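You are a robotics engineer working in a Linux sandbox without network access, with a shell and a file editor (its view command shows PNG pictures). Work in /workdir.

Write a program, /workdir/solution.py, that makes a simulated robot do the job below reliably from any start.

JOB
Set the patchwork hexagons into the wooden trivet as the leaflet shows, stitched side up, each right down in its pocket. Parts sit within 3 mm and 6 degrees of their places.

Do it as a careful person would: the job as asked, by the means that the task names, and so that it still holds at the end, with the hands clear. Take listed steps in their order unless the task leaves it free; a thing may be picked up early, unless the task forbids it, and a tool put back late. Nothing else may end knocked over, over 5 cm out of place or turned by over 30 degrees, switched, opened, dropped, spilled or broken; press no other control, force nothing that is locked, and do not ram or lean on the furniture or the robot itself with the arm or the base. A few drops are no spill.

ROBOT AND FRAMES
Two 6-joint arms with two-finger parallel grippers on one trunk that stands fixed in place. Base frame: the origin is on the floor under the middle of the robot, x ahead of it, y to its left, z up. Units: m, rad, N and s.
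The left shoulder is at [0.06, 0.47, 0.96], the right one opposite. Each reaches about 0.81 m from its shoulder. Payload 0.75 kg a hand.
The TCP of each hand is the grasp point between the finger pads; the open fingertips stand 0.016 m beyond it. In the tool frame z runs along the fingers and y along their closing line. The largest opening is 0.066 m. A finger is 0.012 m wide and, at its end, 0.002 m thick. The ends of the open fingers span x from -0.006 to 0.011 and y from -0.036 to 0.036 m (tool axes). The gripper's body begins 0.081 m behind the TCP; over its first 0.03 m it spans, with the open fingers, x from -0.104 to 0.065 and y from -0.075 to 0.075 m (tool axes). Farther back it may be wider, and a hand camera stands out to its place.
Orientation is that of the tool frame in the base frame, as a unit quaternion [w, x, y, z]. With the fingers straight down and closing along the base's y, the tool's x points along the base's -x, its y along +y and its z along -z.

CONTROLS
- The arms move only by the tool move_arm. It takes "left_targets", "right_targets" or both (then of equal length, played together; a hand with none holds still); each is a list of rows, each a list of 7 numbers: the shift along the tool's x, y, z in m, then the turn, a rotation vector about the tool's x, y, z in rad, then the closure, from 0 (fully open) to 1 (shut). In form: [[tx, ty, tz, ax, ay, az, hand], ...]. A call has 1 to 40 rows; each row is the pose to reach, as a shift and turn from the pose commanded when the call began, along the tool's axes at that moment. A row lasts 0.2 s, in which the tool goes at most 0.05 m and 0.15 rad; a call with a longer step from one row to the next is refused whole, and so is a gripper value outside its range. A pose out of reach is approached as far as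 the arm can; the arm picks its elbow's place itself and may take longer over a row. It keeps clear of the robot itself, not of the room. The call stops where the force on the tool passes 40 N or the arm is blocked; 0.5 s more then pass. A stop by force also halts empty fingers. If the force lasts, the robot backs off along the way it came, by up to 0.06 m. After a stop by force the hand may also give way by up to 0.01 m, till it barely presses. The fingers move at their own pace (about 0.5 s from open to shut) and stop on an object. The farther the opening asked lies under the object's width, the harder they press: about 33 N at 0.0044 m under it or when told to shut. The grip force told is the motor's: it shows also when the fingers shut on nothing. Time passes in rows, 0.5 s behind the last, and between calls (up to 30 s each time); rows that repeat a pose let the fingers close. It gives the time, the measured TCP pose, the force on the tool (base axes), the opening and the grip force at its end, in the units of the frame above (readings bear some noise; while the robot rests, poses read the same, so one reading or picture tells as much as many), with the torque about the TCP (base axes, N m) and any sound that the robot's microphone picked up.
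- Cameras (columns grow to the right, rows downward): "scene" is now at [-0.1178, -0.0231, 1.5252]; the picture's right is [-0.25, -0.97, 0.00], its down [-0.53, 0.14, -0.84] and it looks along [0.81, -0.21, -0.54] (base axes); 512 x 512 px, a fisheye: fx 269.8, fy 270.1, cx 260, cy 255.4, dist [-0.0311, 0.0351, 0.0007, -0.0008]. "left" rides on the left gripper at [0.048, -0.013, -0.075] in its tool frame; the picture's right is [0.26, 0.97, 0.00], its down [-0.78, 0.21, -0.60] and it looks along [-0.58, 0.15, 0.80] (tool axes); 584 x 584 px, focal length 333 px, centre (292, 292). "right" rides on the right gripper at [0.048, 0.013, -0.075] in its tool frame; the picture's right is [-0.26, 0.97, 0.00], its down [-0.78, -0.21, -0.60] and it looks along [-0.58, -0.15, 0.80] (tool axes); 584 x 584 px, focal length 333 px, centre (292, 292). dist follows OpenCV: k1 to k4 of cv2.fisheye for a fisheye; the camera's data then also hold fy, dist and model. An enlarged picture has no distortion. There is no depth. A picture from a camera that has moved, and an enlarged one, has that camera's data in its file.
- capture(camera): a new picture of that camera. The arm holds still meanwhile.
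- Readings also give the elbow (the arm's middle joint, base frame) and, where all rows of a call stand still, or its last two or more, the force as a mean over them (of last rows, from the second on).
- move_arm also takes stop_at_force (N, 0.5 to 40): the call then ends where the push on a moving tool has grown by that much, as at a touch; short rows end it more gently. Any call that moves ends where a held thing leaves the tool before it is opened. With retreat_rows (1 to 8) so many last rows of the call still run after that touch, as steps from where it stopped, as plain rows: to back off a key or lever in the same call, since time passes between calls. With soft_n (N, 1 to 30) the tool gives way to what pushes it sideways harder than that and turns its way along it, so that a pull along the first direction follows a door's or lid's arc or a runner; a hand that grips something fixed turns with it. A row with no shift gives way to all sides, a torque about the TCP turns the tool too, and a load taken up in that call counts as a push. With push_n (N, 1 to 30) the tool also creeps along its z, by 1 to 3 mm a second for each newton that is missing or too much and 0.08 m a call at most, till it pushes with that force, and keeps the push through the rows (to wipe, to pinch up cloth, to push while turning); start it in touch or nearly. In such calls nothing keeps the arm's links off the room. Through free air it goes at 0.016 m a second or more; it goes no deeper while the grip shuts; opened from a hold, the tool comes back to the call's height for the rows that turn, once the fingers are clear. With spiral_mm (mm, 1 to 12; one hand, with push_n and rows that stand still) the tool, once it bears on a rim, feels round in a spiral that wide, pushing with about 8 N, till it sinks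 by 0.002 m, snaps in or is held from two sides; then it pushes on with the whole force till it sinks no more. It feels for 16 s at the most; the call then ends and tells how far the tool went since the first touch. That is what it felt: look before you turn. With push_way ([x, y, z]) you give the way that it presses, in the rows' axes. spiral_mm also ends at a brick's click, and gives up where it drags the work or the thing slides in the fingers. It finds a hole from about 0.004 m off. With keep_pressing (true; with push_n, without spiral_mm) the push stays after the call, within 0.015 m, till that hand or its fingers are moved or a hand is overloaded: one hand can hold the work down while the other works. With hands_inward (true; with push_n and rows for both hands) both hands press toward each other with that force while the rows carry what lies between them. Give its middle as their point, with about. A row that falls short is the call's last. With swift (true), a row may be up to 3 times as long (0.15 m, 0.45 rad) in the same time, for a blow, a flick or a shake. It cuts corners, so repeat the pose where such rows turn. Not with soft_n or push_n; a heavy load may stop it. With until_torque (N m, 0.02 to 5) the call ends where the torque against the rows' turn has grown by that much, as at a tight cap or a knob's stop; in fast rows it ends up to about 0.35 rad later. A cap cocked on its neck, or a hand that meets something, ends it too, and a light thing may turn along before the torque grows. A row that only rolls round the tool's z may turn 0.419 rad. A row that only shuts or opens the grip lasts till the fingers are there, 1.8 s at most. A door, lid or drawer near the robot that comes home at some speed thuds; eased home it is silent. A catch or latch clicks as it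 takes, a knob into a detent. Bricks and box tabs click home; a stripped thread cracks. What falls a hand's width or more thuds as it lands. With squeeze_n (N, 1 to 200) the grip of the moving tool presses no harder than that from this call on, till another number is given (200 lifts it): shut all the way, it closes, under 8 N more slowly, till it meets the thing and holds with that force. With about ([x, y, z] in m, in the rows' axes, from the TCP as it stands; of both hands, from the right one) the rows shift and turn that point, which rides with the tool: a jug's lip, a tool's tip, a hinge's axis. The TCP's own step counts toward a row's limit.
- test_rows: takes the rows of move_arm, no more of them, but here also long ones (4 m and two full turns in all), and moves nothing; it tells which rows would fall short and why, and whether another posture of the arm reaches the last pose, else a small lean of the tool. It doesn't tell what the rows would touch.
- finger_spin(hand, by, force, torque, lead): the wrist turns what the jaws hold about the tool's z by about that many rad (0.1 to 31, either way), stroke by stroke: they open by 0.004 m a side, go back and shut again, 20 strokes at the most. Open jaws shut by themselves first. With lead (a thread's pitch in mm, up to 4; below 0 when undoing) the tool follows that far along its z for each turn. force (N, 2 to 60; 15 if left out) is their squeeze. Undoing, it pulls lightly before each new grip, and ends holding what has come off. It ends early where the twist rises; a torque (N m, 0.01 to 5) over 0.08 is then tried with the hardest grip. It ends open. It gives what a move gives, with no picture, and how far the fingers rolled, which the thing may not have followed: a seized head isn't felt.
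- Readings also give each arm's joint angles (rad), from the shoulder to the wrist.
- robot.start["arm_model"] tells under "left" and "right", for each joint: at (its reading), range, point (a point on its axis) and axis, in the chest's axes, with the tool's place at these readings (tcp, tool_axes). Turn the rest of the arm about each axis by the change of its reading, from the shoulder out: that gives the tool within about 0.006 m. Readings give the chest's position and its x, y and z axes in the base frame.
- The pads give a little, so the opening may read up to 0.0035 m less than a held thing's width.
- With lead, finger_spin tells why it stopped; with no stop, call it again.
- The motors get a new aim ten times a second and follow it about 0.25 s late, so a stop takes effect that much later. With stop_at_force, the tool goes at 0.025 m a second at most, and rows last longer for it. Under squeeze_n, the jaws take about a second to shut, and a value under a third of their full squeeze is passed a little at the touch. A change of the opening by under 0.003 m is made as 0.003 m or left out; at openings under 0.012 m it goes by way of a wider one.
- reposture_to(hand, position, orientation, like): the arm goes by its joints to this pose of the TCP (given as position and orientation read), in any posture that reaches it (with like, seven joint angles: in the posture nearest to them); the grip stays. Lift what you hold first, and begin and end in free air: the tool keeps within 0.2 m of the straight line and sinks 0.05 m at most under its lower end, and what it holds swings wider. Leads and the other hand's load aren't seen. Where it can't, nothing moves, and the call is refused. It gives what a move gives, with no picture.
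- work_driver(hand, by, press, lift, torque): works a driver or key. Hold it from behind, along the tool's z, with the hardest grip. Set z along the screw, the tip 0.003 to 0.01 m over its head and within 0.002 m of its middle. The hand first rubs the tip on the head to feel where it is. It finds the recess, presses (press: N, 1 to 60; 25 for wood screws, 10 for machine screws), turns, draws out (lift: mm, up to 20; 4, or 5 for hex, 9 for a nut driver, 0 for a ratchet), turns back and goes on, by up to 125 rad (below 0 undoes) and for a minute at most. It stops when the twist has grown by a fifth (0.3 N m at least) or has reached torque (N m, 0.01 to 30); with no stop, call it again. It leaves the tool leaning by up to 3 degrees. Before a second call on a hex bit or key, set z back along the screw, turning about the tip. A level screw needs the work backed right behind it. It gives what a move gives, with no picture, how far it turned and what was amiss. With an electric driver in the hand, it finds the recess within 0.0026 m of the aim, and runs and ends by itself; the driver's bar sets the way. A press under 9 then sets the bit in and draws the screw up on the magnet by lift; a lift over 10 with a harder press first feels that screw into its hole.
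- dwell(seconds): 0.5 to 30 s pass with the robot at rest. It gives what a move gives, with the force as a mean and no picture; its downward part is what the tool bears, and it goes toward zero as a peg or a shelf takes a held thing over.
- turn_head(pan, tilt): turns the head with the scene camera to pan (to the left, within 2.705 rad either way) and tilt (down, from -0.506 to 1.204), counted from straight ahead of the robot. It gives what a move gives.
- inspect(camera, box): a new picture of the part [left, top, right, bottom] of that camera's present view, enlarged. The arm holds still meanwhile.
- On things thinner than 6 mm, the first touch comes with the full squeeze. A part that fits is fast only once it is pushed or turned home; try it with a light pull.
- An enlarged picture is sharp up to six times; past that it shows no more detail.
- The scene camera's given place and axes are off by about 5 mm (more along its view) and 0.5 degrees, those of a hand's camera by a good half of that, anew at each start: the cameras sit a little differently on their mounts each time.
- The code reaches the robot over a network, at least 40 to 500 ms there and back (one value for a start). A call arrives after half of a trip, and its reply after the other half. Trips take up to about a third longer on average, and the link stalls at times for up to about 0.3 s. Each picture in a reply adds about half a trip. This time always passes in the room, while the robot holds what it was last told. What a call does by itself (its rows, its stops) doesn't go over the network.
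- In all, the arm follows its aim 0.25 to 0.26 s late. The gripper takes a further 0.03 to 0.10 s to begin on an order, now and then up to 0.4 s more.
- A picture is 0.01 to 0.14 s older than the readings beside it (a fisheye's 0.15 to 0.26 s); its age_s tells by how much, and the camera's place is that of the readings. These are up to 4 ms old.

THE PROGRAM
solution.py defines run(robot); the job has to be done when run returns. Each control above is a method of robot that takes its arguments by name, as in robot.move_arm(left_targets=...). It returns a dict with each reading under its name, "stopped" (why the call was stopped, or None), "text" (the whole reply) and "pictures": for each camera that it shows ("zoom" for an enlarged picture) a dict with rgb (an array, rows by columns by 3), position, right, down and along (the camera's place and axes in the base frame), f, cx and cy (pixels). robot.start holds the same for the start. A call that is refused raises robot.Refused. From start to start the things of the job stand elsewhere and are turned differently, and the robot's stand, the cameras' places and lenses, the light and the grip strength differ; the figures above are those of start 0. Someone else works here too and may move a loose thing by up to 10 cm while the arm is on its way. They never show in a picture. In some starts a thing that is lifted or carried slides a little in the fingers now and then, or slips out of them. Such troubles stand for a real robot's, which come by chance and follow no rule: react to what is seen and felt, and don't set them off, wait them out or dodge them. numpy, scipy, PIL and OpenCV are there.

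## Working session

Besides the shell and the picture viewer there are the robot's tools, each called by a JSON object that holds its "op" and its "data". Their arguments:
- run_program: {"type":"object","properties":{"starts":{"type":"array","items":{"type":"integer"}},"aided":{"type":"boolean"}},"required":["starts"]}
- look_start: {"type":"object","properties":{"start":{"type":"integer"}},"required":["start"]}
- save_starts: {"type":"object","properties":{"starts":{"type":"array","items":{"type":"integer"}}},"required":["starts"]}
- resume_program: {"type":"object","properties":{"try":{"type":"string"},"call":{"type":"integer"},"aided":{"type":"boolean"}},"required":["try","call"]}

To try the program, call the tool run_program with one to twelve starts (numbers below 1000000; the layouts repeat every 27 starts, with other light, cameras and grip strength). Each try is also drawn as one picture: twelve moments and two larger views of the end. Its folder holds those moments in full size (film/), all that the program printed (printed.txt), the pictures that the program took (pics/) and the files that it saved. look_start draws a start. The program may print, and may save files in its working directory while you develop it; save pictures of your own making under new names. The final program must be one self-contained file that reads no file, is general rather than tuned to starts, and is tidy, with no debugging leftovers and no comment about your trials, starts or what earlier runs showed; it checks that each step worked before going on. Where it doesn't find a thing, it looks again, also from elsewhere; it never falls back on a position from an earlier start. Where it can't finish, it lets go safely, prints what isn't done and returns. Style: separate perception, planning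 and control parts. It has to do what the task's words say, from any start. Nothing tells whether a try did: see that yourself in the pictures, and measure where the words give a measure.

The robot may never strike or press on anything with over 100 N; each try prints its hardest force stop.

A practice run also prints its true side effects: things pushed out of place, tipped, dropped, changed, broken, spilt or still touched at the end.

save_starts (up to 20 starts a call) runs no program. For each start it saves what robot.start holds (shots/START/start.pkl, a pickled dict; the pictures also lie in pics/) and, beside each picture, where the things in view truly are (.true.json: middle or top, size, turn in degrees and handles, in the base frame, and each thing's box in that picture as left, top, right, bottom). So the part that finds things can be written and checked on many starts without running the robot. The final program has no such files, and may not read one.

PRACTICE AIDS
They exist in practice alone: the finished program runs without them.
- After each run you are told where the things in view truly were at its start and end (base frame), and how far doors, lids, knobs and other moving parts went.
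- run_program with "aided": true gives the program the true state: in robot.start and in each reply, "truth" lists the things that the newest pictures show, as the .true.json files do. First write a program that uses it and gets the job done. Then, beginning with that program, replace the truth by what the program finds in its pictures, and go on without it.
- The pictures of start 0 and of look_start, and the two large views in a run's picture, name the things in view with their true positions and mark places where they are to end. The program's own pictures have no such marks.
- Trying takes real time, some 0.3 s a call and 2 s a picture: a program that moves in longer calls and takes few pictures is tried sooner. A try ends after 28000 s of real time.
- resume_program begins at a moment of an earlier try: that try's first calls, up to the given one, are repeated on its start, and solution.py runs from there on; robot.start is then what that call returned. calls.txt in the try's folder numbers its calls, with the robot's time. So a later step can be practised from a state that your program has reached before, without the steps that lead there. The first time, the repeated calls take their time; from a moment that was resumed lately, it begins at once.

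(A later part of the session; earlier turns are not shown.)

```bash
cd /workdir && cat src/e_control.py src/f_job.py devhead.py
```

```text
# ======================================================================================================
# Control: the arms and the head
# ======================================================================================================

def read_tool(reply, side):
    return pose(reply[side + "_position"], Rotation.from_quat(np.roll(reply[side + "_orientation"], -1)).as_matrix())


class Arm:
    """Moves one arm to poses as its readings count them, making up for the sag and friction of its joints."""

    def __init__(self, robot, side):
        self.robot, self.side, self.chain = robot, side, Chain(robot.start, side)
        self.closure, self.parked = 0.0, False
        self.bias = np.zeros((2, 6))                  # the lag that the model misses, going back and going forth
        self.read(robot.start)
        self.aim = self.tool
        self.camera = HandCamera(robot.start["pictures"][side], self.tool)

    def read(self, reply):
        self.tool = read_tool(reply, self.side)
        self.joints = np.array(reply[self.side + "_joint angles"])[Chain.MOVING] * self.chain.signs
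        self.opening = reply[self.side + "_opening"]

    def lag(self, joints, way):
        """By how much the joints come to rest beyond their aims after moving that way (-1, 0 or 1 each)."""
        load = 0.056 * self.chain.wrist(self.chain.tool(joints))[1] - 0.005
        sag = np.array([0, load, 0.010, 0, 0.002, 0])
        friction = np.array([0.005, 0.6 * load, 0.008, 0.003, 0.0035, 0.003])
        return sag - way * friction + ((1 - way) * self.bias[0] + (1 + way) * self.bias[1]) / 2

    def within_range(self, joints):
        return np.clip(joints, self.chain.low + 0.003, self.chain.high - 0.003)

    def holds_piece(self):
        return self.closure > 0.9 and PIECE_WIDTH - 0.006 < self.opening < PIECE_WIDTH + 0.004

    def send(self, aims, opening=None):
        """Run through these joint aims, one in 0.2 s, and change the opening after the first two.

        Returns whether the arm went the whole way.
        """
        steps, joints = [], self.chain.joints(self.aim)
        for number, ahead in enumerate(aims):
            if opening is not None and number >= min(2, len(aims) - 1):
                self.closure = float(1 - opening / FULL_OPENING)
            step = difference(self.chain.tool(ahead), self.chain.tool(joints))
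            count = int(max(np.linalg.norm(step[:3]) / 0.045, np.linalg.norm(step[3:]) / 0.135)) + 1
            steps += [(self.chain.tool(joints + (ahead - joints) * (k + 1) / count), self.closure) for k in range(count)]
            joints = ahead
        for first in range(0, len(steps), 40):
            batch = steps[first:first + 40]
            rows = [difference(inverse(self.aim) @ aim, pose()).tolist() + [closure] for aim, closure in batch]
            reply = self.robot.move_arm(**{self.side + "_targets": rows}, squeeze_n=SQUEEZE)
            self.read(reply)
            if reply["stopped"] or any("out of reach" in key for key in reply):
                debug("STOP", text=reply["text"][:400].replace("\n", " "), stopped=reply["stopped"])
                self.aim = self.tool
                return False
            self.aim = batch[-1][0]
        return True

    def follow(self, path, opening=None, touching=False):
        """Lead the tool through these poses. Unless it is touching something, the joints' lag is learnt from it."""
        joints, way, aims = self.joints, np.zeros(6), []
        offset, lag = joints - self.chain.joints(self.tool), joints - self.chain.joints(self.aim)
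        for ahead in self.chain.joints(np.array(path)) + offset:
            moving = np.abs(ahead - joints) > 0.0005
            joints, way = np.where(moving, ahead, joints), np.where(moving, np.sign(ahead - joints), way)
            lag = np.where(moving, self.lag(ahead, way), lag)
            aims.append(self.within_range(joints - lag))
        debug("pre", _d=dict(before=self.joints, aim=aims[-1], want=joints, way=way, bias=self.bias.copy(), touching=touching))
        arrived = self.send(aims, opening)
        debug("move", side=self.side[0], n=len(aims), err=show6(difference(self.tool, path[-1])), o=self.opening, _d=dict(q=self.joints, tool=self.tool, want=path[-1]))
        if arrived and not touching:
            for joint in np.flatnonzero(way * np.isclose(aims[-1], joints - lag)):
                self.bias[int(way[joint] > 0), joint] += 0.5 * np.clip(self.joints[joint] - joints[joint], -0.006, 0.006)
        return arrived

    def path(self, *targets):
        """Poses that lead from here through the targets, slowing down toward each."""
        path, start = [], self.tool
        for target in targets:
            step = difference(target, start)
            count = int(1.5 * max(np.linalg.norm(step[:3]) / 0.03, np.linalg.norm(step[3:]) / 0.11)) + 1
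            between = self.chain.sweep(start, target)
            path += [between(np.sin(np.pi / 2 * (k + 1) / count)) for k in range(count)]
            start = target
        return path

    def go(self, *targets, opening=None, touching=False):
        return self.follow(self.path(*targets), opening, touching)

    def settle(self, target):
        """Go to the target, and again while the readings say that the tool is not there."""
        for _ in range(3):
            if not self.go(target):
                return False
            miss = difference(target, self.tool)
            if abs(miss[2]) < 0.0012 and np.linalg.norm(miss[:2]) < 0.003:
                break
        return True

    def shut(self):
        self.send([self.chain.joints(self.aim)], opening=0.0)
        debug("shut", o=self.opening)

    def let_go(self):
        """Take the load off the arm, so that it doesn't spring, and open the fingers a little."""
        slack = self.within_range(self.joints - self.lag(self.joints, np.zeros(6)))
        self.send([slack, slack], opening=RELEASE_OPENING)

    def swing(self, target):
        """Go by the joints to a pose in free air, whichever way round the wrist has to roll."""
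        joints = self.chain.joints(target)
        joints = self.within_range(joints - self.lag(joints, np.zeros(6)))
        aim, like = self.chain.tool(joints), np.zeros(7)
        like[Chain.MOVING] = joints * self.chain.signs
        reply = self.robot.reposture_to(hand=self.side, position=aim[:3, 3].tolist(), like=like.tolist(),
                                        orientation=np.roll(Rotation.from_matrix(aim[:3, :3]).as_quat(), 1).tolist())
        self.read(reply)
        debug("swing", side=self.side[0], stop=reply["stopped"], t=reply["t"])
        self.aim, self.parked = self.tool if reply["stopped"] else aim, False

    def look(self):
        data = self.robot.capture(camera=self.side)["pictures"][self.side]
        return self.camera.picture(data, self.tool, self.opening)

    def park(self):
        """Draw the hand back to the side, out of the head camera's view of the table."""
        outward = np.sign(self.chain.base[1, 3])
        self.swing(pose(self.chain.base[:3, 3] + [0.22, 0.12 * outward, 0.04], turn(UP * 0.5 * outward) @ np.diag([-1, 1, -1])))
        self.parked = True


class Head:
    def __init__(self, robot):
        self.robot, self.cast = robot, ColourCast()
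        self.bearing = self.view = None

    def turn_to(self, pan, tilt):
        if (pan, tilt) != self.bearing:
            self.robot.turn_head(pan=pan, tilt=tilt)
            self.bearing, self.view = (pan, tilt), self.robot.capture(camera="scene")["pictures"]["scene"]

    def look(self, point, half_width):
        """An enlarged picture around a point, showing about half_width to either side of it."""
        view = self.view
        x, y, z = np.array([view["right"], view["down"], view["along"]]) @ (np.asarray(point) - view["position"])
        middle = np.array([view["cx"], view["cy"]]) + view["f"] * np.arctan2(np.hypot(x, y), z) * unit(np.array([x, y]))
        half = view["f"] * np.arctan2(half_width, np.linalg.norm([x, y, z]))
        box = np.clip(np.r_[middle - half, middle + half], 0, len(view["rgb"]))
        picture = Picture(self.robot.inspect(camera="scene", box=[int(edge) for edge in box])["pictures"]["zoom"])
        picture.balance(self.cast.gains(picture))
        return picture


# ======================================================================================================
# The job
# ======================================================================================================

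MOST_MOVES = 45
HOVER, STANDOFF, ENTRY = 0.036, 0.0115, 0.002         # heights of a held hexagon over its seat
TABLE_MIDDLE = np.array([0.52, 0.03, BOARD_Z])


def miss_of(piece, goal):
    """How a hexagon lies off its goal: the step in the goal's axes."""
    return difference(inverse(spun_like(goal, piece)) @ piece, pose())


def is_seated(miss):
    return np.linalg.norm(miss[:2]) < 0.002 and miss[2] < 0.002 and np.linalg.norm(miss[3:5]) < 0.075 and abs(miss[5]) < 0.07


class Job:
    def __init__(self, robot):
        self.arms = {side: Arm(robot, side) for side in ("left", "right")}
        self.head = Head(robot)
        self.planner = Planner({side: arm.chain for side, arm in self.arms.items()})
        self.filled = []                              # pockets whose hexagons have been seen to sit
        self.misses = []                              # places where a hand's camera found no hexagon after all
        self.world = None

    def run(self):
        for arm in self.arms.values():
            arm.park()
        for _ in range(MOST_MOVES):
            if len(self.filled) == len(COLOUR_OF) and self.check_pattern():
                return
            move = self.plan()
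            if move is None:
                break
            move = self.take(move)
            if move is not None:
                self.deliver(move)
            self.clear_hands()
        left = [COLOUR_OF[pocket] for pocket in COLOUR_OF if pocket not in self.filled]
        print("Not done. Hexagons not set:", ", ".join(left) or "none, but the pattern could not be confirmed")

    def step(self):
        """The colour of the leaflet's present step, and its empty pockets."""
        colour = next(COLOUR_OF[pocket] for pocket in COLOUR_OF if pocket not in self.filled)
        return colour, [pocket for pocket in COLOUR_OF if COLOUR_OF[pocket] == colour and pocket not in self.filled]

    def clear_hands(self):
        for arm in self.arms.values():
            if not arm.parked:
                if arm.closure > 0:
                    arm.go(raised(arm.tool, 0.04), opening=FULL_OPENING, touching=True)
                arm.park()

    # -- Looking from afar -----------------------------------------------------------------------------

    def views(self):
        """Pictures of the table: the usual one, then closer ones from elsewhere."""
        for pan, aside, half_width in ((0.07, 0, 0.56), (0.4, 0.2, 0.4), (-0.3, -0.2, 0.4), (0.07, 0, 0.8)):
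            self.head.turn_to(pan, 0.8)
            yield self.head.look(TABLE_MIDDLE + [0, aside, 0], half_width)

    def survey(self, picture):
        fit = find_trivet(picture, self.filled, self.world and self.world.trivet)
        if fit.score < 0.2:
            return False
        decoys = [place for place in self.misses if sum(distance(place, other) < 0.02 for other in self.misses) > 1]
        self.world = World(picture, fit.pose, self.filled, decoys)
        debug("survey", tv=fit.pose[:2, 3], yaw=np.degrees(yaw_of(fit.pose)).round(1), q=fit.score, p=" ".join(f"{p.colour[0]}{p.score:.2f}{'' if p.level else '~'}" for p in self.world.pieces), spots=len(self.world.spots))
        return True

    def plan(self):
        colour, pockets = self.step()
        for picture in self.views():
            if self.survey(picture):
                pieces = [piece for piece in self.world.pieces if piece.colour == colour]
                pieces = [piece for piece in pieces if self.world.on_trivet(piece)] or pieces
                move = self.planner.next_move(self.world, pieces, pockets) if pieces else None
                if move is not None:
                    return move
        return None

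    def check_pattern(self):
        """Look at the finished trivet from the head, and count a pocket as empty again if its hexagon doesn't sit."""
        picture = self.head.look(self.world.trivet[:3, 3], 0.17)
        trivet = find_trivet(picture, self.filled, self.world.trivet).pose
        seats = {pocket: seat(trivet, pocket) for pocket in self.filled}
        for pocket, goal in seats.items():
            others = [other for other in seats.values() if other is not goal]
            model = piece_model(picture, COLOUR_OF[pocket], lambda points: behind_pieces(points, picture.eye, others, -0.0005))
            fit = fit_model(picture, model, goal, [0.01, 0.01, 1e-4, 1e-3, 1e-3, 0.1], 0.004)
            debug("check", pocket=pocket, miss=show6(miss_of(fit.pose, goal)), sc=fit.score)
            if distance(fit.pose, goal) > 0.0025 or fit.score < 0.12:
                self.filled.remove(pocket)
        return len(self.filled) == len(COLOUR_OF)

    # -- Looking from close by -------------------------------------------------------------------------

    def find_trivet_by(self, arm, view, piece):
        """The trivet as the arm finds it in this view, in which the hexagon at piece may cover some of it."""
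        picture, hidden = view
        fit = seek_trivet(picture, self.filled, nudged(self.world.trivet, arm.chain.sight),
                          lambda points: hidden(points) | behind_pieces(points, picture.eye, [piece], 0.001))
        if fit is None:
            return None
        arm.chain.sight = difference(fit.pose, self.world.trivet)
        return fit.pose

    def find_piece_by(self, arm, piece, guess):
        """A look at a loose hexagon: the view, and the hexagon's pose as the arm finds it or None."""
        view = picture, hidden = arm.look()
        seats = [seat(nudged(self.world.trivet, arm.chain.sight), pocket) for pocket in self.filled]
        fit = seek_piece(picture, piece.colour, guess, hidden, seats, piece.level and distance(guess, piece.pose) < 0.03)
        if fit is None:
            debug("NOPIECE")
            return view, None
        debug("piece", d=show6(difference(spun_like(fit.pose, guess), guess)), sc=fit.score, st=fit.share("stitch"), _d=(picture.pose, fit.pose, piece.colour))
        return view, spun_like(fit.pose, guess)

    def note_if_seated(self, piece, trivet):
        """Count the pocket as filled if the hexagon at this pose sits in one of the present step."""
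        pocket = min(self.step()[1], key=lambda pocket: distance(seat(trivet, pocket), piece))
        miss = miss_of(piece, seat(trivet, pocket))
        debug("SEATED" if is_seated(miss) else "ASKEW", pocket=pocket, miss=show6(miss))
        if is_seated(miss):
            self.filled.append(pocket)
        return is_seated(miss)

    # -- Taking ----------------------------------------------------------------------------------------

    def approach(self, move):
        """Bring a hand over the hexagon and look. One that isn't lying level is planned anew from that look.

        Returns the move with its source as the arm finds it, or None if there is nothing to take.
        """
        piece = move.piece
        for again in (True, True, False):
            arm = self.arms[move.side]
            debug("PLAN", side=move.side, lean=np.degrees(np.arccos(-move.hold[2, 2])), pocket=move.pocket, cost=move.cost, at=move.source[:3, 3], col=piece.colour)
            guess = pose(arm.chain.sight[:3]) @ move.source
            arm.swing(raised(arm.chain.eased(guess, move.hold, TAKE_EASES) @ move.hold, 0.055))
            view, source = self.find_piece_by(arm, piece, guess)
            if source is None:
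                self.misses.append(piece.pose)
                return None
            trivet = self.find_trivet_by(arm, view, source) if self.world.on_trivet(piece) else None
            if trivet is not None and self.note_if_seated(source, trivet):
                return None
            if again and not piece.level:
                piece.pose = nudged(source, -arm.chain.sight)
                if trivet is None:
                    piece.pose[2, 3] = move.source[2, 3]
                better = self.planner.next_move(self.world, [piece], self.step()[1])
                if better is None:
                    return None
                if better.side != move.side:
                    arm.park()
                if better.side != move.side or abs(yaw_of(inverse(better.source) @ source)) > SIXTH / 2:
                    move = better
                    continue
                move = better
            move.source = source
            return move

    def take(self, move):
        """Grip the hexagon and lift it. Returns the move with the hold that came about, or None."""
        move = self.approach(move)
        if move is None:
            return None
        arm = self.arms[move.side]
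        for _ in range(3):
            aim = arm.chain.eased(move.source, move.hold, TAKE_EASES)
            if not arm.go(shifted(aim, 0, 0, 0.03) @ move.hold, shifted(aim, 0, 0, 0.017) @ move.hold, opening=GRASP_OPENING):
                return None
            _, source = self.find_piece_by(arm, move.piece, move.source)
            if source is None:
                return None
            change, move.source = difference(source, move.source), source
            if np.linalg.norm(change[:3]) < 0.009 and np.linalg.norm(change[3:]) < 0.15:
                break
        else:
            return None
        if not arm.settle(arm.chain.eased(source, move.hold, TAKE_EASES) @ move.hold):
            return None
        arm.shut()
        if not arm.holds_piece():
            arm.send([arm.chain.joints(arm.aim)], opening=GRASP_OPENING)
            return None
        move.hold = inverse(source) @ arm.tool
        rise = max(TRIVET_Z + PIECE_HEIGHT - POCKET_DEPTH + HOVER - move.piece.pose[2, 3], HOVER)
        arm.go(raised(arm.tool, rise), touching=True)
        return move if arm.holds_piece() else None

    # -- Setting ---------------------------------------------------------------------------------------

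    def deliver(self, move):
        """Set the held hexagon where the move says. Where that can't be done, look from afar and think again."""
        arm = self.arms[move.side]
        lifted = arm.tool
        for _ in range(3):
            if move.pocket is None:
                return self.set_down(arm, move)
            if self.insert(arm, move) or not arm.holds_piece():
                return
            arm.go(raised(arm.tool, 0.03), raised(lifted, 0.01), touching=True)
            if not arm.holds_piece():
                return
            any(map(self.survey, self.views()))
            better = self.planner.onward_move(self.world, move, arm.tool, self.step()[1])
            if better is None:
                break
            move = better
        move.goal = spun_like(move.piece.pose, move.source)
        self.set_down(arm, move)

    def look_at_held(self, arm, move):
        """Measure the hold anew. Returns the poses of the hexagon and, if it is found, of the trivet."""
        view = picture, _ = arm.look()
        guess = arm.tool @ inverse(move.hold)
        fit = fit_piece(picture, move.piece.colour, guess, 0.003)
        if fit.score < 0.4:
            fit = max(fit, fit_piece(picture, move.piece.colour, guess, 0.012), key=lambda fit: fit.score)
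        piece = spun_like(fit.pose, guess)
        move.hold = inverse(piece) @ arm.tool
        trivet = self.find_trivet_by(arm, view, piece)
        debug("held", slip=show6(difference(inverse(guess) @ piece, pose())), sc=fit.score, st=fit.share("stitch"), sight=show6(arm.chain.sight), _d=(picture.pose, piece, move.piece.colour) + (() if trivet is None else (trivet, list(self.filled))))
        return piece, trivet

    def set_down(self, arm, move):
        """Lay the held hexagon on the board, to be gripped anew."""
        if not arm.go(raised(nudged(move.goal, arm.chain.sight) @ move.hold, 0.06)) or not arm.holds_piece():
            return
        self.look_at_held(arm, move)
        target = nudged(move.goal, arm.chain.sight) @ move.hold
        target[:3, 3] = arm.tool[:3, 3] + turn(-arm.chain.sight[3:]) @ (target - arm.tool)[:3, 3]
        arm.go(raised(target, 0.025), raised(target, 0.008))
        for depth in (0.005, 0.011, 0.017, 0.023):
            if not arm.go(raised(target, -depth), touching=True) or arm.tool[2, 3] > target[2, 3] - depth + 0.0035:
                break
        arm.let_go()

    def insert(self, arm, move):
        """Steer the held hexagon into its pocket by the hand's camera and let go. Returns whether it was let go."""
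        goal = spun_like(seat(nudged(self.world.trivet, arm.chain.sight), move.pocket), move.goal)
        arm.go(raised(arm.chain.eased(goal, move.hold, POCKET_EASES) @ move.hold, HOVER))
        rubs = 0
        for _ in range(12):
            if not arm.holds_piece():
                return False
            piece, trivet = self.look_at_held(arm, move)
            if trivet is None:
                return False
            goal = spun_like(seat(trivet, move.pocket), piece)
            miss = miss_of(piece, goal)
            debug("set", miss=show6(miss))
            aside, height = np.linalg.norm(miss[:2]), miss[2]
            if aside < 0.002 and height < 0.0047 or rubs > 3 and aside < 0.003 and height < POCKET_DEPTH:
                self.release(arm, move, goal)
                return True
            tilted = inverse(goal) @ arm.chain.eased(goal, move.hold, POCKET_EASES)

            def tool_at(x, y, z):
                """The readings that bring the hexagon there; the arm truly moves level, however it reads its hand."""
                tool = shifted(goal, x, y, z) @ tilted @ move.hold
                tool[:3, 3] = arm.tool[:3, 3] + turn(-arm.chain.sight[3:]) @ (tool - arm.tool)[:3, 3]
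                return tool
            if height > 0.018 or aside > 0.005:
                clear = max(min(height, 0.03), 0.024)
                arm.go(tool_at(*miss[:2], max(height, clear)), tool_at(0, 0, clear), tool_at(0, 0, STANDOFF))
            elif aside > 0.003 or np.linalg.norm(difference(piece, goal @ tilted)[3:]) > 0.07:
                arm.go(tool_at(0, 0, STANDOFF))
            else:
                radius = 0.0015 + 0.0004 * min(rubs, 3)
                circle = [tool_at(radius * np.cos(angle), radius * np.sin(angle), ENTRY) for angle in np.arange(7) * SIXTH + rubs]
                descent = [tool_at(0, 0, z) for z in (0.009, 0.006, ENTRY)]
                arm.follow(descent + circle + descent[-1:], touching=True)
                rubs += 1
        return False

    def release(self, arm, move, goal):
        arm.let_go()
        arm.go(raised(arm.tool, 0.014), raised(arm.tool, 0.04), opening=FULL_OPENING, touching=True)
        view, piece = self.find_piece_by(arm, Piece(move.piece.colour, goal), goal)
        trivet = None if piece is None else self.find_trivet_by(arm, view, piece)
        if trivet is not None:
            self.note_if_seated(piece, trivet)


def run(robot):
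    Job(robot).run()
import pickle, time
np.set_printoptions(suppress=True, linewidth=200, precision=3)
DEBUG, SHOTS, T0, COST = [], [0], time.time(), {}
def show6(d): return f"[{d[0]*1e3:5.1f} {d[1]*1e3:5.1f} {d[2]*1e3:5.1f} |{np.degrees(d[3]):5.1f} {np.degrees(d[4]):5.1f} {np.degrees(d[5]):5.1f}]"
def debug(tag, **items):
    DEBUG.append((SHOTS[0], tag, items))
    if tag != "pre": print(f"#{SHOTS[0]} {tag}", *(f"{k}={round(float(v), 4) if isinstance(v, float) else v}" for k, v in items.items() if k[0] != "_"))
class Spy:
    def __init__(self, robot): self._r, self.start, self.Refused, self.calls, self.truth = robot, robot.start, robot.Refused, 0, robot.start.get("truth")
    def __getattr__(self, name):
        def call(**kw):
            t0 = time.time(); reply = getattr(self._r, name)(**kw); self.calls += 1; COST.setdefault(name, []).append(time.time() - t0)
            SHOTS[0] += len(reply.get("pictures") or {})
            if reply.get("truth"): self.truth = reply["truth"]
            for k in reply:
                if "sound" in k or "left the" in k: debug("SOUND", what=f"{k} {reply[k]}", call=self.calls)
            DEBUG.append((SHOTS[0], "call", dict(name=name, kw=kw, n=self.calls, reply={k: v for k, v in reply.items() if k != "pictures"})))
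            return reply
        return call
_run = run
def run(robot):
    try:
        _run(Spy(robot))
    finally:
        pickle.dump(DEBUG, open("debug.pkl", "wb"))
        print({k: (len(v), round(sum(v))) for k, v in COST.items()})
        print("real", round(time.time() - T0), "cpu", round(time.process_time()), "pictures", SHOTS[0], "\n" * 3000)
```

{"op": "run_program", "data": {"starts": [2,0,15]}}

```text
start 2: the program ran to its end; ended at 326 s after 283 calls; force stops 0; side effects: none; picture: runs/010_start2/film.png
truly, at the start (base frame, m): trivet base middle [0.519, 0.046, 0.756], turned -90.0 degrees; yellow hexagon middle [0.553, 0.233, 0.756], turned 118.0 degrees; yellow hexagon middle [0.636, 0.233, 0.756], turned 105.0 degrees; red hexagon middle [0.51, -0.225, 0.756], turned 123.0 degrees; red hexagon middle [0.635, -0.141, 0.756], turned 124.0 degrees; pink hexagon middle [0.593, -0.226, 0.756], turned 91.0 degrees; pink hexagon middle [0.444, 0.225, 0.756], turned -174.0 degrees; blue hexagon middle [0.594, 0.318, 0.756], turned 107.0 degrees; blue hexagon middle [0.33, -0.072, 0.754], turned -113.0 degrees; blue hexagon middle [0.356, 0.221, 0.756], turned -115.0 degrees; blue hexagon middle [0.468, -0.14, 0.756], turned 99.0 degrees; green hexagon middle [0.511, 0.319, 0.756], turned 138.0 degrees; green hexagon middle [0.413, -0.246, 0.756], turned 124.0 degrees; green hexagon middle [0.424, 0.362, 0.756], turned -11.0 degrees; green hexagon middle [0.538, -0.147, 0.756], turned 3.0 degrees; trivet parts board middle [0.511, 0.047, 0.744], turned -90.0 degrees
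truly, at the end (base frame, m): trivet base middle [0.525, 0.046, 0.756], turned -91.0 degrees; yellow hexagon middle [0.537, 0.046, 0.766], turned 91.0 degrees; yellow hexagon middle [0.487, 0.047, 0.766], turned 89.0 degrees; red hexagon middle [0.513, 0.089, 0.766], turned -151.0 degrees; red hexagon middle [0.512, 0.003, 0.766], turned 149.0 degrees; pink hexagon middle [0.437, 0.047, 0.766], turned 149.0 degrees; pink hexagon middle [0.588, 0.046, 0.766], turned 149.0 degrees; blue hexagon middle [0.562, 0.089, 0.766], turned 89.0 degrees; blue hexagon middle [0.463, 0.09, 0.766], turned -91.0 degrees; blue hexagon middle [0.562, 0.002, 0.766], turned -151.0 degrees; blue hexagon middle [0.462, 0.004, 0.766], turned 89.0 degrees; green hexagon middle [0.538, 0.133, 0.766], turned 149.0 degrees; green hexagon middle [0.537, -0.04, 0.766], turned 149.0 degrees; green hexagon middle [0.486, -0.04, 0.766], turned -31.0 degrees; green hexagon middle [0.536, -0.141, 0.771], turned 63.0 degrees

start 0: the program ran to its end; ended at 390 s after 322 calls; force stops 0; side effects: none; picture: runs/010_start0/film.png
truly, at the start (base frame, m): trivet base middle [0.57, 0.05, 0.756], turned -90.0 degrees; yellow hexagon middle [0.604, 0.237, 0.756], turned 118.0 degrees; yellow hexagon middle [0.687, 0.237, 0.756], turned 105.0 degrees; red hexagon middle [0.562, -0.222, 0.756], turned 123.0 degrees; red hexagon middle [0.687, -0.137, 0.756], turned 124.0 degrees; pink hexagon middle [0.704, -0.282, 0.754], turned 30.0 degrees; pink hexagon middle [0.52, 0.237, 0.756], turned 103.0 degrees; blue hexagon middle [0.67, 0.319, 0.756], turned 113.0 degrees; blue hexagon middle [0.437, -0.137, 0.756], turned 145.0 degrees; blue hexagon middle [0.429, 0.251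, 0.756], turned 179.0 degrees; blue hexagon middle [0.52, -0.137, 0.756], turned 100.0 degrees; green hexagon middle [0.562, 0.322, 0.756], turned 138.0 degrees; green hexagon middle [0.479, -0.222, 0.756], turned 98.0 degrees; green hexagon middle [0.48, 0.373, 0.756], turned -24.0 degrees; green hexagon middle [0.604, -0.137, 0.756], turned 98.0 degrees; trivet parts board middle [0.562, 0.05, 0.744], turned -90.0 degrees
truly, at the end (base frame, m): trivet base middle [0.577, 0.053, 0.756], turned -90.0 degrees; yellow hexagon middle [0.538, 0.053, 0.766], turned 89.0 degrees; yellow hexagon middle [0.588, 0.053, 0.766], turned 90.0 degrees; red hexagon middle [0.564, 0.096, 0.766], turned 150.0 degrees; red hexagon middle [0.563, 0.01, 0.766], turned 150.0 degrees; pink hexagon middle [0.638, 0.052, 0.766], turned 89.0 degrees; pink hexagon middle [0.488, 0.053, 0.766], turned 90.0 degrees; blue hexagon middle [0.514, 0.096, 0.766], turned 89.0 degrees; blue hexagon middle [0.513, 0.01, 0.766], turned 150.0 degrees; blue hexagon middle [0.614, 0.096, 0.766], turned 150.0 degrees; blue hexagon middle [0.614, 0.009, 0.766], turned 150.0 degrees; green hexagon middle [0.59, 0.139, 0.766], turned 150.0 degrees; green hexagon middle [0.588, -0.034, 0.766], turned 150.0 degrees; green hexagon middle [0.539, 0.14, 0.766], turned -89.0 degrees; green hexagon middle [0.538, -0.034, 0.766], turned 150.0 degrees

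start 15: the program ran to its end; ended at 765 s after 514 calls; force stops 0; side effects: none; picture: runs/010_start15/film.png
truly, at the start (base frame, m): trivet base middle [0.57, 0.0, 0.756], turned -90.0 degrees; yellow hexagon middle [0.604, 0.187, 0.756], turned 118.0 degrees; yellow hexagon middle [0.716, 0.174, 0.756], turned -41.0 degrees; red hexagon middle [0.562, -0.272, 0.756], turned 123.0 degrees; red hexagon middle [0.687, -0.187, 0.756], turned 124.0 degrees; pink hexagon middle [0.653, -0.419, 0.749], turned 3.0 degrees; pink hexagon middle [0.522, 0.162, 0.756], turned -178.0 degrees; blue hexagon middle [0.659, 0.287, 0.756], turned 51.0 degrees; blue hexagon middle [0.4, -0.21, 0.756], turned -151.0 degrees; blue hexagon middle [0.437, 0.187, 0.756], turned 136.0 degrees; blue hexagon middle [0.521, -0.177, 0.756], turned -147.0 degrees; green hexagon middle [0.562, 0.272, 0.756], turned 138.0 degrees; green hexagon middle [0.485, -0.376, 0.749], turned -168.0 degrees; green hexagon middle [0.474, 0.287, 0.756], turned -177.0 degrees; green hexagon middle [0.604, -0.187, 0.756], turned 98.0 degrees; trivet parts board middle [0.562, 0.0, 0.744], turned -90.0 degrees
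truly, at the end (base frame, m): trivet base middle [0.56, -0.005, 0.756], turned -91.0 degrees; yellow hexagon middle [0.522, -0.004, 0.766], turned 89.0 degrees; yellow hexagon middle [0.572, -0.005, 0.766], turned -31.0 degrees; red hexagon middle [0.548, 0.039, 0.766], turned -151.0 degrees; red hexagon middle [0.547, -0.048, 0.766], turned 149.0 degrees; pink hexagon middle [0.622, -0.006, 0.766], turned 88.0 degrees; pink hexagon middle [0.472, -0.003, 0.766], turned 89.0 degrees; blue hexagon middle [0.498, 0.04, 0.766], turned 29.0 degrees; blue hexagon middle [0.596, -0.049, 0.766], turned -91.0 degrees; blue hexagon middle [0.598, 0.038, 0.766], turned 89.0 degrees; blue hexagon middle [0.497, -0.047, 0.766], turned -151.0 degrees; green hexagon middle [0.523, 0.083, 0.766], turned 149.0 degrees; green hexagon middle [0.52, -0.091, 0.766], turned -151.0 degrees; green hexagon middle [0.574, 0.082, 0.766], turned 149.0 degrees; green hexagon middle [0.571, -0.092, 0.766], turned 149.0 degrees
```

```bash
ls /workdir/runs
```

```text
003_start0
004_start0
005_start0
006_start5
007_start7
008_start1
008_start2
008_start3
009_start2
010_start0
010_start15
010_start2
```

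```bash
cd /workdir && for s in 2 0 15; do echo == $s; grep -v '^$' runs/010_start$s/printed.txt | tail -3; ls -la --time-style=full-iso runs/010_start$s | head -12; done; grep -v '^$' runs/010_start2/printed.txt | wc
```

```text
== 2
Not done. Hexagons not set: green
{'reposture_to': (35, 261), 'turn_head': (4, 17), 'capture': (91, 140), 'inspect': (20, 36), 'move_arm': (133, 970)}
real 1447 cpu 25 pictures 111 
total 1852
drwxr-xr-x  4 agent agent    4096 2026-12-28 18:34:58.731888570 +0000 .
drwxr-xr-x 14 agent agent    4096 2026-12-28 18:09:55.619825171 +0000 ..
-rw-r--r--  1 agent agent    5775 1970-01-01 00:00:00.000000000 +0000 calls.txt
-rw-r--r--  1 agent agent  556633 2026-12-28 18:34:03.408445459 +0000 debug.pkl
drwxr-xr-x  2 agent agent    4096 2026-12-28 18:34:58.711888569 +0000 film
-rw-r--r--  1 agent agent 1197922 1970-01-01 00:00:00.000000000 +0000 film.png
drwxr-xr-x  2 agent agent   12288 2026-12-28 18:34:03.182505238 +0000 pics
-rw-r--r--  1 agent agent   31576 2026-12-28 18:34:03.408445459 +0000 printed.txt
-rw-r--r--  1 agent agent   65714 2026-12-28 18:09:55.628432067 +0000 solution.py
== 0
#120 check pocket=(-0.5, 2) miss=[  0.2  -0.5  -0.0 | -0.0   0.0   2.1] sc=0.5707
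{'reposture_to': (37, 290), 'turn_head': (1, 3), 'capture': (103, 156), 'inspect': (17, 34), 'move_arm': (164, 1206)}
real 1713 cpu 27 pictures 120 
total 1956
drwxr-xr-x  4 agent agent    4096 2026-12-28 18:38:54.871898530 +0000 .
drwxr-xr-x 14 agent agent    4096 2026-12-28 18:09:55.619825171 +0000 ..
-rw-r--r--  1 agent agent    6589 1970-01-01 00:00:00.000000000 +0000 calls.txt
-rw-r--r--  1 agent agent  665465 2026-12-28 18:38:28.783897429 +0000 debug.pkl
drwxr-xr-x  2 agent agent    4096 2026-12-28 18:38:54.843898529 +0000 film
-rw-r--r--  1 agent agent 1184131 1970-01-01 00:00:00.000000000 +0000 film.png
drwxr-xr-x  2 agent agent   12288 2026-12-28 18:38:28.379261941 +0000 pics
-rw-r--r--  1 agent agent   37774 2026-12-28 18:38:28.783897429 +0000 printed.txt
-rw-r--r--  1 agent agent   65714 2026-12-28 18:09:55.213486180 +0000 solution.py
== 15
#200 check pocket=(0.5, 2) miss=[ -0.2  -1.8  -0.0 | -0.0   0.0  -0.8] sc=0.5466
{'reposture_to': (56, 475), 'turn_head': (1, 3), 'capture': (174, 430), 'inspect': (26, 71), 'move_arm': (257, 2520)}
real 3558 cpu 61 pictures 200 
total 2404
drwxr-xr-x  4 agent agent    4096 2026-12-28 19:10:56.395979577 +0000 .
drwxr-xr-x 14 agent agent    4096 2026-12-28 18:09:55.619825171 +0000 ..
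-rw-r--r--  1 agent agent   10634 1970-01-01 00:00:00.000000000 +0000 calls.txt
-rw-r--r--  1 agent agent 1069226 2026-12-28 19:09:13.311975229 +0000 debug.pkl
drwxr-xr-x  2 agent agent    4096 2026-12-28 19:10:56.159979567 +0000 film
-rw-r--r--  1 agent agent 1197603 1970-01-01 00:00:00.000000000 +0000 film.png
drwxr-xr-x  2 agent agent   20480 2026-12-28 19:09:12.269586673 +0000 pics
-rw-r--r--  1 agent agent   62089 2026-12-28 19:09:13.311975229 +0000 printed.txt
-rw-r--r--  1 agent agent   65714 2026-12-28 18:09:54.242043936 +0000 solution.py
    395    4520   28576
```

View /workdir/runs/010_start2/film.png

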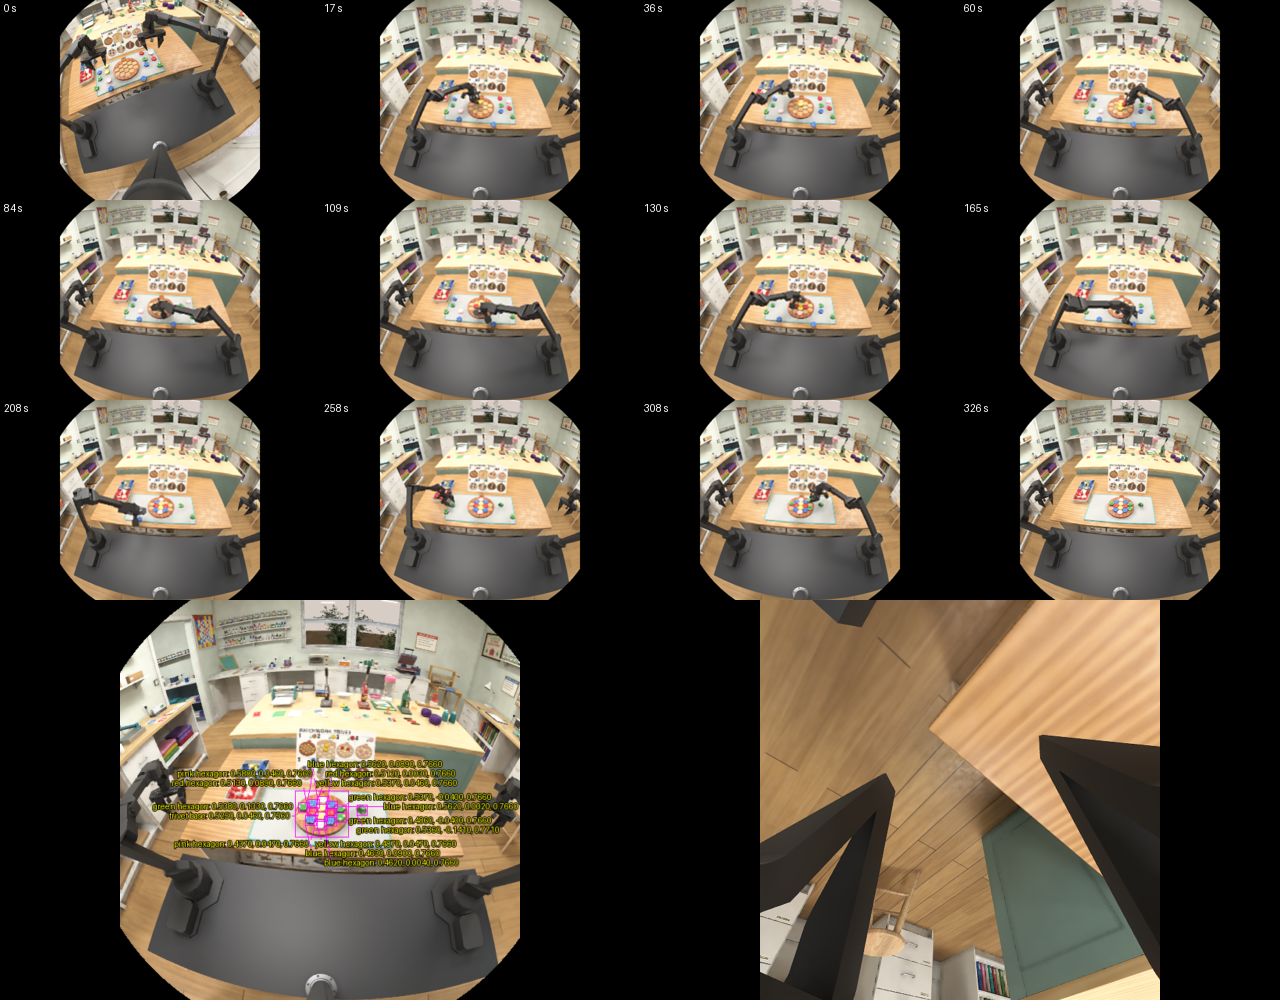

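```bash
cd /workdir && grep -v '^$' runs/010_start2/printed.txt | grep -v ' move \| swing\|tfit' | cut -c1-200 | tail -75
```

```text
#67 set miss=[ -0.1   0.2   3.6 |  0.1  -0.2  -0.3]
#68 piece d=[  5.7  -1.3  -0.6 | -1.2  -0.1  -0.2] sc=0.8517 st=0.9885
#68 SEATED pocket=(-1, -1) miss=[ -0.4   0.1  -0.8 | -1.1  -0.2  -0.4]
#69 survey tv=[0.508 0.056] yaw=0.0 q=0.6109 p=b1.16~ g1.40 g1.23~ g1.21~ g1.09~ spots=251
#69 PLAN side=left lean=28.0 pocket=(1, -1) cost=0.5648 at=[0.351 0.23  0.765] col=blue
#70 piece d=[-15.5  -5.5  -5.5 | -2.0  -0.6  -1.3] sc=0.858 st=0.9852
#71 piece d=[ -1.1   2.6  -0.6 |  1.1   2.0   0.1] sc=0.9438 st=0.9941
#71 shut o=0.0451
#72 held slip=[  3.9   0.8   0.4 | -0.2   0.7   0.1] sc=0.8773 st=0.9798 sight=[  4.2 -15.7   0.2 | -1.6  -0.5  -0.5]
#72 set miss=[ -4.8   5.6  37.3 | -0.2   1.9   1.8]
#73 held slip=[  0.0   0.0   0.1 | -0.5   0.4   0.2] sc=0.845 st=0.9674 sight=[  4.1 -14.7   0.9 | -1.6  -0.4  -0.2]
#73 set miss=[ -2.9  -1.2   9.3 | -1.0   0.8   0.1]
#74 held slip=[ -0.0   0.0   0.0 | -0.1   0.1  -0.2] sc=0.8345 st=0.9634 sight=[  4.1 -14.6   0.4 | -1.5  -0.5  -0.2]
#74 set miss=[  0.6  -0.1  10.4 | -0.5  -0.4   0.2]
#75 held slip=[  0.0  -0.0   0.0 |  0.1   0.0   0.0] sc=0.8524 st=0.9635 sight=[  4.2 -14.4   0.8 | -1.5  -0.5  -0.1]
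#75 set miss=[ -0.1  -0.2   4.6 |  0.6  -0.1  -0.4]
#76 piece d=[  0.7  -0.4  -1.1 |  0.8  -0.4   0.2] sc=0.8763 st=0.9919
#76 SEATED pocket=(1, -1) miss=[  0.8  -0.1  -1.2 | -0.4   0.9  -0.3]
#77 survey tv=[0.509 0.057] yaw=0.4 q=0.6318 p=g1.39 g1.23~ g1.21~ g1.09~ spots=281
#77 PLAN side=right lean=28.0 pocket=(0.5, -2) cost=0.01 at=[ 0.534 -0.134  0.765] col=green
#78 piece d=[  1.0  -7.1  -2.1 | -0.4  -1.2   2.8] sc=0.7465 st=0.8011
#79 piece d=[ -3.8   2.3   0.2 | -2.0  -2.1  -0.0] sc=0.7168 st=0.745
#79 shut o=0.0161
#80 survey tv=[0.509 0.057] yaw=0.4 q=0.6317 p=g1.32 g1.23~ g1.22~ g1.09~ spots=280
#80 PLAN side=right lean=28.0 pocket=(0.5, -2) cost=0.01 at=[ 0.544 -0.132  0.765] col=green
#81 NOPIECE
#82 survey tv=[0.509 0.057] yaw=0.4 q=0.6322 p=g1.31 g1.23~ g1.22~ g1.09~ spots=280
#82 PLAN side=right lean=28.0 pocket=(0.5, -2) cost=0.01 at=[ 0.544 -0.132  0.765] col=green
#83 NOPIECE
#84 survey tv=[0.509 0.057] yaw=0.4 q=0.6328 p=g1.23~ g1.22~ g1.15~ spots=310
#84 PLAN side=left lean=28.0 pocket=(0.5, 2) cost=0.1119 at=[0.505 0.33  0.765] col=green
#85 piece d=[  4.7   4.8  -0.5 |  0.4  -3.9  -3.8] sc=0.7277 st=0.7765
#86 piece d=[ -1.3   0.6  -0.5 |  0.2   0.5   0.1] sc=0.7378 st=0.8148
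#86 shut o=0.0451
#87 held slip=[  0.3  -0.2   0.2 |  0.8  -1.0  -0.1] sc=0.7457 st=0.8067 sight=[ 10.6 -12.4   2.4 | -0.9  -1.6   1.4]
#87 set miss=[  3.7   2.1  32.3 |  1.1  -1.6  -1.5]
#88 held slip=[  0.0  -0.0  -0.1 |  0.3   0.0   0.1] sc=0.7285 st=0.8153 sight=[ 10.5 -12.2   2.5 | -0.8  -1.5   1.4]
#88 set miss=[ -0.5  -2.8  10.5 |  0.4   0.0  -0.1]
#89 held slip=[  0.0   0.0   0.2 | -0.0   0.7  -0.2] sc=0.6809 st=0.7995 sight=[  9.7 -11.7   2.4 | -0.8  -1.5   1.4]
#89 set miss=[  0.1  -0.2   0.2 | -0.2   0.3  -0.3]
#90 piece d=[  0.7  -1.2  -1.4 |  0.3   2.4   0.1] sc=0.7516 st=0.7951
#90 SEATED pocket=(0.5, 2) miss=[  0.1  -0.3  -1.3 | -0.6  -2.4   0.2]
#91 survey tv=[0.509 0.057] yaw=0.4 q=0.6222 p=g1.23~ g1.15~ spots=329
#91 PLAN side=left lean=28.0 pocket=(-0.5, -2) cost=0.1942 at=[0.418 0.372 0.765] col=green
#92 piece d=[ -2.0   7.7  -3.4 | -0.1  -3.1   3.3] sc=0.7467 st=0.8061
#93 piece d=[ -2.2   2.0  -0.4 |  1.3   0.5   0.2] sc=0.7361 st=0.8139
#93 shut o=0.0451
#94 held slip=[  0.6  -0.2  -0.2 | -0.0  -0.4   0.1] sc=0.6923 st=0.8365 sight=[  4.5 -14.7   0.4 | -1.7  -0.6   1.0]
#94 set miss=[ -3.0  -1.1  33.8 | -1.0   0.0   0.3]
#95 held slip=[  0.0  -0.0   0.1 |  0.1   0.6  -0.0] sc=0.7182 st=0.8256 sight=[  4.6 -13.4   0.7 | -1.4  -0.8   0.9]
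#95 set miss=[  2.3  -1.2   9.4 |  0.3   0.1  -0.4]
#96 held slip=[  0.0   0.1   0.1 | -0.9  -0.1  -0.0] sc=0.6958 st=0.843 sight=[  4.1 -12.6   0.3 | -1.6  -0.7   0.9]
#96 set miss=[ -0.4  -0.0   0.0 | -1.4  -0.1   0.1]
#97 piece d=[  0.2  -1.2  -1.1 | -1.5  -1.3  -0.0] sc=0.7126 st=0.8198
#97 SEATED pocket=(-0.5, -2) miss=[  0.2  -0.3  -1.4 |  1.4   1.3   0.1]
#98 survey tv=[0.509 0.058] yaw=0.2 q=0.6184 p=g1.23~ spots=330
#98 PLAN side=right lean=28.0 pocket=(0.5, -2) cost=0.5968 at=[ 0.411 -0.234  0.765] col=green
#99 piece d=[ -2.4  -8.0  -1.3 | -3.1  -3.7   3.9] sc=0.7606 st=0.7854
#100 piece d=[ -3.7   3.6   0.3 |  0.3  -0.0   0.0] sc=0.7623 st=0.8279
#100 shut o=0.0451
#101 held slip=[  1.2  -0.2   0.2 | -0.4   0.5  -0.0] sc=0.7319 st=0.8553 sight=[  1.4  -9.7 -10.4 | -2.2  -3.8   2.0]
#101 set miss=[  7.2   6.8  45.1 | -0.1   0.3   1.7]
#102 held slip=[ -0.1   0.0   0.3 |  0.5  -1.2   0.3] sc=0.7154 st=0.8414 sight=[ -2.9  -7.5  -9.4 | -2.3  -3.6   2.9]
#102 set miss=[ -2.3  -1.4   8.9 |  0.5  -1.2  -0.4]
#103 held slip=[  0.1  -0.1  -0.3 | -0.2   1.8  -0.5] sc=0.6736 st=0.8571 sight=[ -2.9  -7.6 -10.1 | -2.4  -3.7   2.5]
#103 set miss=[  0.7   0.6   3.9 | -0.1   1.7  -0.2]
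#104 piece d=[  2.3  -2.2  -0.6 | -0.0  -3.7  -0.2] sc=0.729 st=0.753
#104 SEATED pocket=(0.5, -2) miss=[  0.8   0.3  -0.5 | -0.3  -3.5   0.5]
#105 survey tv=[0.507 0.058] yaw=-0.4 q=0.6123 p= spots=325
#107 survey tv=[0.505 0.057] yaw=-0.3 q=0.517 p=g0.57~ spots=308
#109 survey tv=[0.511 0.058] yaw=-0.3 q=0.5679 p=g0.61~ spots=242
#111 survey tv=[0.506 0.057] yaw=-0.3 q=0.5463 p= spots=330
Not done. Hexagons not set: green
{'reposture_to': (35, 261), 'turn_head': (4, 17), 'capture': (91, 140), 'inspect': (20, 36), 'move_arm': (133, 970)}
real 1447 cpu 25 pictures 111 
```

```bash
cd /workdir && cat dev.py ov.py mont.py build.py
```

```text
import glob, json, pickle, sys, time
def debug(*a,**k): pass
for _f in sorted(glob.glob('/workdir/src/[a-y]_*.py')): exec(compile(open(_f).read(),_f,'exec'))
np.set_printoptions(suppress=True,linewidth=200,precision=4)
def load(run,name):
    c=json.load(open(f'/workdir/runs/{run}/pics/{name}.json')); c={k:np.array(v) if isinstance(v,list) else v for k,v in c.items()}
    c['rgb']=cv2.imread(f'/workdir/runs/{run}/pics/{name}.png')[:,:,::-1].copy(); return c
def start(i): return pickle.load(open(f'/workdir/shots/{i}/start.pkl','rb'))
def truth(i):
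    th={}
    for c in ['scene','left','right']:
        for t in json.load(open(f'/workdir/shots/{i}/pics/000_{c}.true.json'))['things']: th[(t['name'],tuple(t['centre']))]=t
    return list(th.values())
def draw(pic,lines,k=1,im=None,col=(0,255,0)):
    if im is None: im=cv2.resize(pic.raw[:,:,::-1].astype(np.uint8),None,fx=k,fy=k,interpolation=cv2.INTER_CUBIC)
    for l in lines:
        for u in pic.project(l[0]): cv2.circle(im,tuple((((u+0.5)*k-0.5)*16).round().astype(int)),14,col if l[3]!='stitch' else (255,0,255),-1,cv2.LINE_AA,4)
    return im
def tool_of(rep,side):
    q=rep[side+'_orientation']; return pose(rep[side+'_position'],Rotation.from_quat(np.roll(q,-1)).as_matrix())
def show6(d): return f"[{d[0]*1e3:5.1f} {d[1]*1e3:5.1f} {d[2]*1e3:5.1f} |{np.degrees(d[3]):5.1f} {np.degrees(d[4]):5.1f} {np.degrees(d[5]):5.1f}]"
class Run:
    def __init__(s,name):
        s.name=name; s.D=pickle.load(open(f'/workdir/runs/{name}/debug.pkl','rb'))
        s.files=[f.split('/')[-1][:-4] for f in sorted(glob.glob(f'/workdir/runs/{name}/pics/*.png'),key=lambda f:int(f.split('/')[-1].split('_')[0])) if not f.split('/')[-1].startswith('000')]
        s.casts={}
    def pic(s,n,frame=None):
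        p=Picture(load(s.name,s.files[n-1]))
        if frame is not None: p.pose=frame
        cam=s.files[n-1].split('_')[1]
        if cam not in s.casts:
            s.casts[cam]=ColourCast()
            for f in [f for f in s.files if f.endswith(cam)][:3]: s.casts[cam].gains(Picture(load(s.name,f)))
        p.balance(s.casts[cam].gains(p)); return p
    def find(s,*tags): return [(n,t,d) for n,t,d in s.D if t in tags]
def sheet(ims,cols,size,path='/workdir/my/a.png'):
    ims=[cv2.resize(i,(size,size),interpolation=cv2.INTER_AREA) for i in ims]
    while len(ims)%cols: ims.append(ims[0]*0)
    cv2.imwrite(path,np.vstack([np.hstack(ims[k:k+cols]) for k in range(0,len(ims),cols)]))
from dev import *
R=Run(sys.argv[1]); ims=[]; want=[int(a) for a in sys.argv[2:]]
for k in want:
    rec=[d for n,t,d in R.D if n==k and t in('piece','held','set','after') and '_d' in d]
    if rec:
        d=rec[-1]['_d']; pic=R.pic(k,d[0]); im=draw(pic,piece_lines(pic,d[1],d[2]),2,col=(255,255,0))
        if len(d)>3: draw(pic,trivet_model(pic,d[4],lambda p:behind_pieces(p,pic.eye,[d[1]]))(d[3]),2,im)
    else: im=draw(R.pic(k),[],2)
    cv2.putText(im,str(k),(10,50),0,2,(0,0,255),3); ims.append(im)
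sheet(ims,min(len(ims),2 if len(ims)<5 else 3),780 if len(ims)<5 else 540)
import sys, cv2, numpy as np
def mont(files,out,cols=3,size=512,label=True):
    ims=[]
    for f in files:
        im=cv2.imread(f) if isinstance(f,str) else f
        im=cv2.resize(im,(size,size),interpolation=cv2.INTER_AREA)
        if label and isinstance(f,str): cv2.putText(im,f.split('/')[-1][:-4],(5,18),0,0.55,(0,0,255),2)
        ims.append(im)
    while len(ims)%cols: ims.append(ims[0]*0)
    cv2.imwrite(out,np.vstack([np.hstack(ims[i:i+cols]) for i in range(0,len(ims),cols)]))
if __name__=='__main__': mont(sys.argv[4:],sys.argv[1],int(sys.argv[2]),int(sys.argv[3]))
import glob,re,sys
final='final' in sys.argv
job=[a for a in sys.argv[1:] if a.endswith('.py')]
files=sorted(glob.glob('/workdir/src/[a-e]_*.py'))+(job or sorted(glob.glob('/workdir/src/[f-z]_*.py')))
s=''.join(open(f).read() for f in files)
if final: s=re.sub(r'(?m)^ *debug\(.*\n','',s)
else: s+='\n\n'+open('/workdir/devhead.py').read()
compile(s,'solution.py','exec'); open('/workdir/solution.py','w').write(s); print(len(s.splitlines()),'lines')
```

```bash
cd /workdir && export OMP_NUM_THREADS=1; grep -v '^$' runs/010_start2/printed.txt | grep '^#7[7-9] \|^#8[0-3] ' | cut -c1-220; python ov.py 010_start2 78 79 81 80
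```

```text
#77 survey tv=[0.509 0.057] yaw=0.4 q=0.6318 p=g1.39 g1.23~ g1.21~ g1.09~ spots=281
#77 PLAN side=right lean=28.0 pocket=(0.5, -2) cost=0.01 at=[ 0.534 -0.134  0.765] col=green
#77 swing side=r stop=None t=230.7
#78 piece d=[  1.0  -7.1  -2.1 | -0.4  -1.2   2.8] sc=0.7465 st=0.8011
#78 move side=r n=3 err=[  1.3  -1.2  -1.0 | -0.3  -0.0  -0.1] o=0.0609
#79 piece d=[ -3.8   2.3   0.2 | -2.0  -2.1  -0.0] sc=0.7168 st=0.745
#79 move side=r n=1 err=[  5.9  -4.7   7.8 |  0.6  -0.0  -0.8] o=0.0614
#79 move side=r n=1 err=[  5.9  -3.8   8.1 |  0.3  -0.2  -1.0] o=0.0612
#79 move side=r n=1 err=[ -4.6   4.2  -2.3 |  0.2   0.5   0.5] o=0.0609
#79 shut o=0.0161
#79 move side=r n=3 err=[  1.4  -0.0   1.1 | -0.1  -0.3  -0.1] o=0.0658
#79 swing side=r stop=None t=242.2
#80 survey tv=[0.509 0.057] yaw=0.4 q=0.6317 p=g1.32 g1.23~ g1.22~ g1.09~ spots=280
#80 PLAN side=right lean=28.0 pocket=(0.5, -2) cost=0.01 at=[ 0.544 -0.132  0.765] col=green
#80 swing side=r stop=None t=244.9
#81 NOPIECE
#81 swing side=r stop=None t=247.4
#82 survey tv=[0.509 0.057] yaw=0.4 q=0.6322 p=g1.31 g1.23~ g1.22~ g1.09~ spots=280
#82 PLAN side=right lean=28.0 pocket=(0.5, -2) cost=0.01 at=[ 0.544 -0.132  0.765] col=green
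#82 swing side=r stop=None t=250.1
#83 NOPIECE
#83 swing side=r stop=None t=252.5
```

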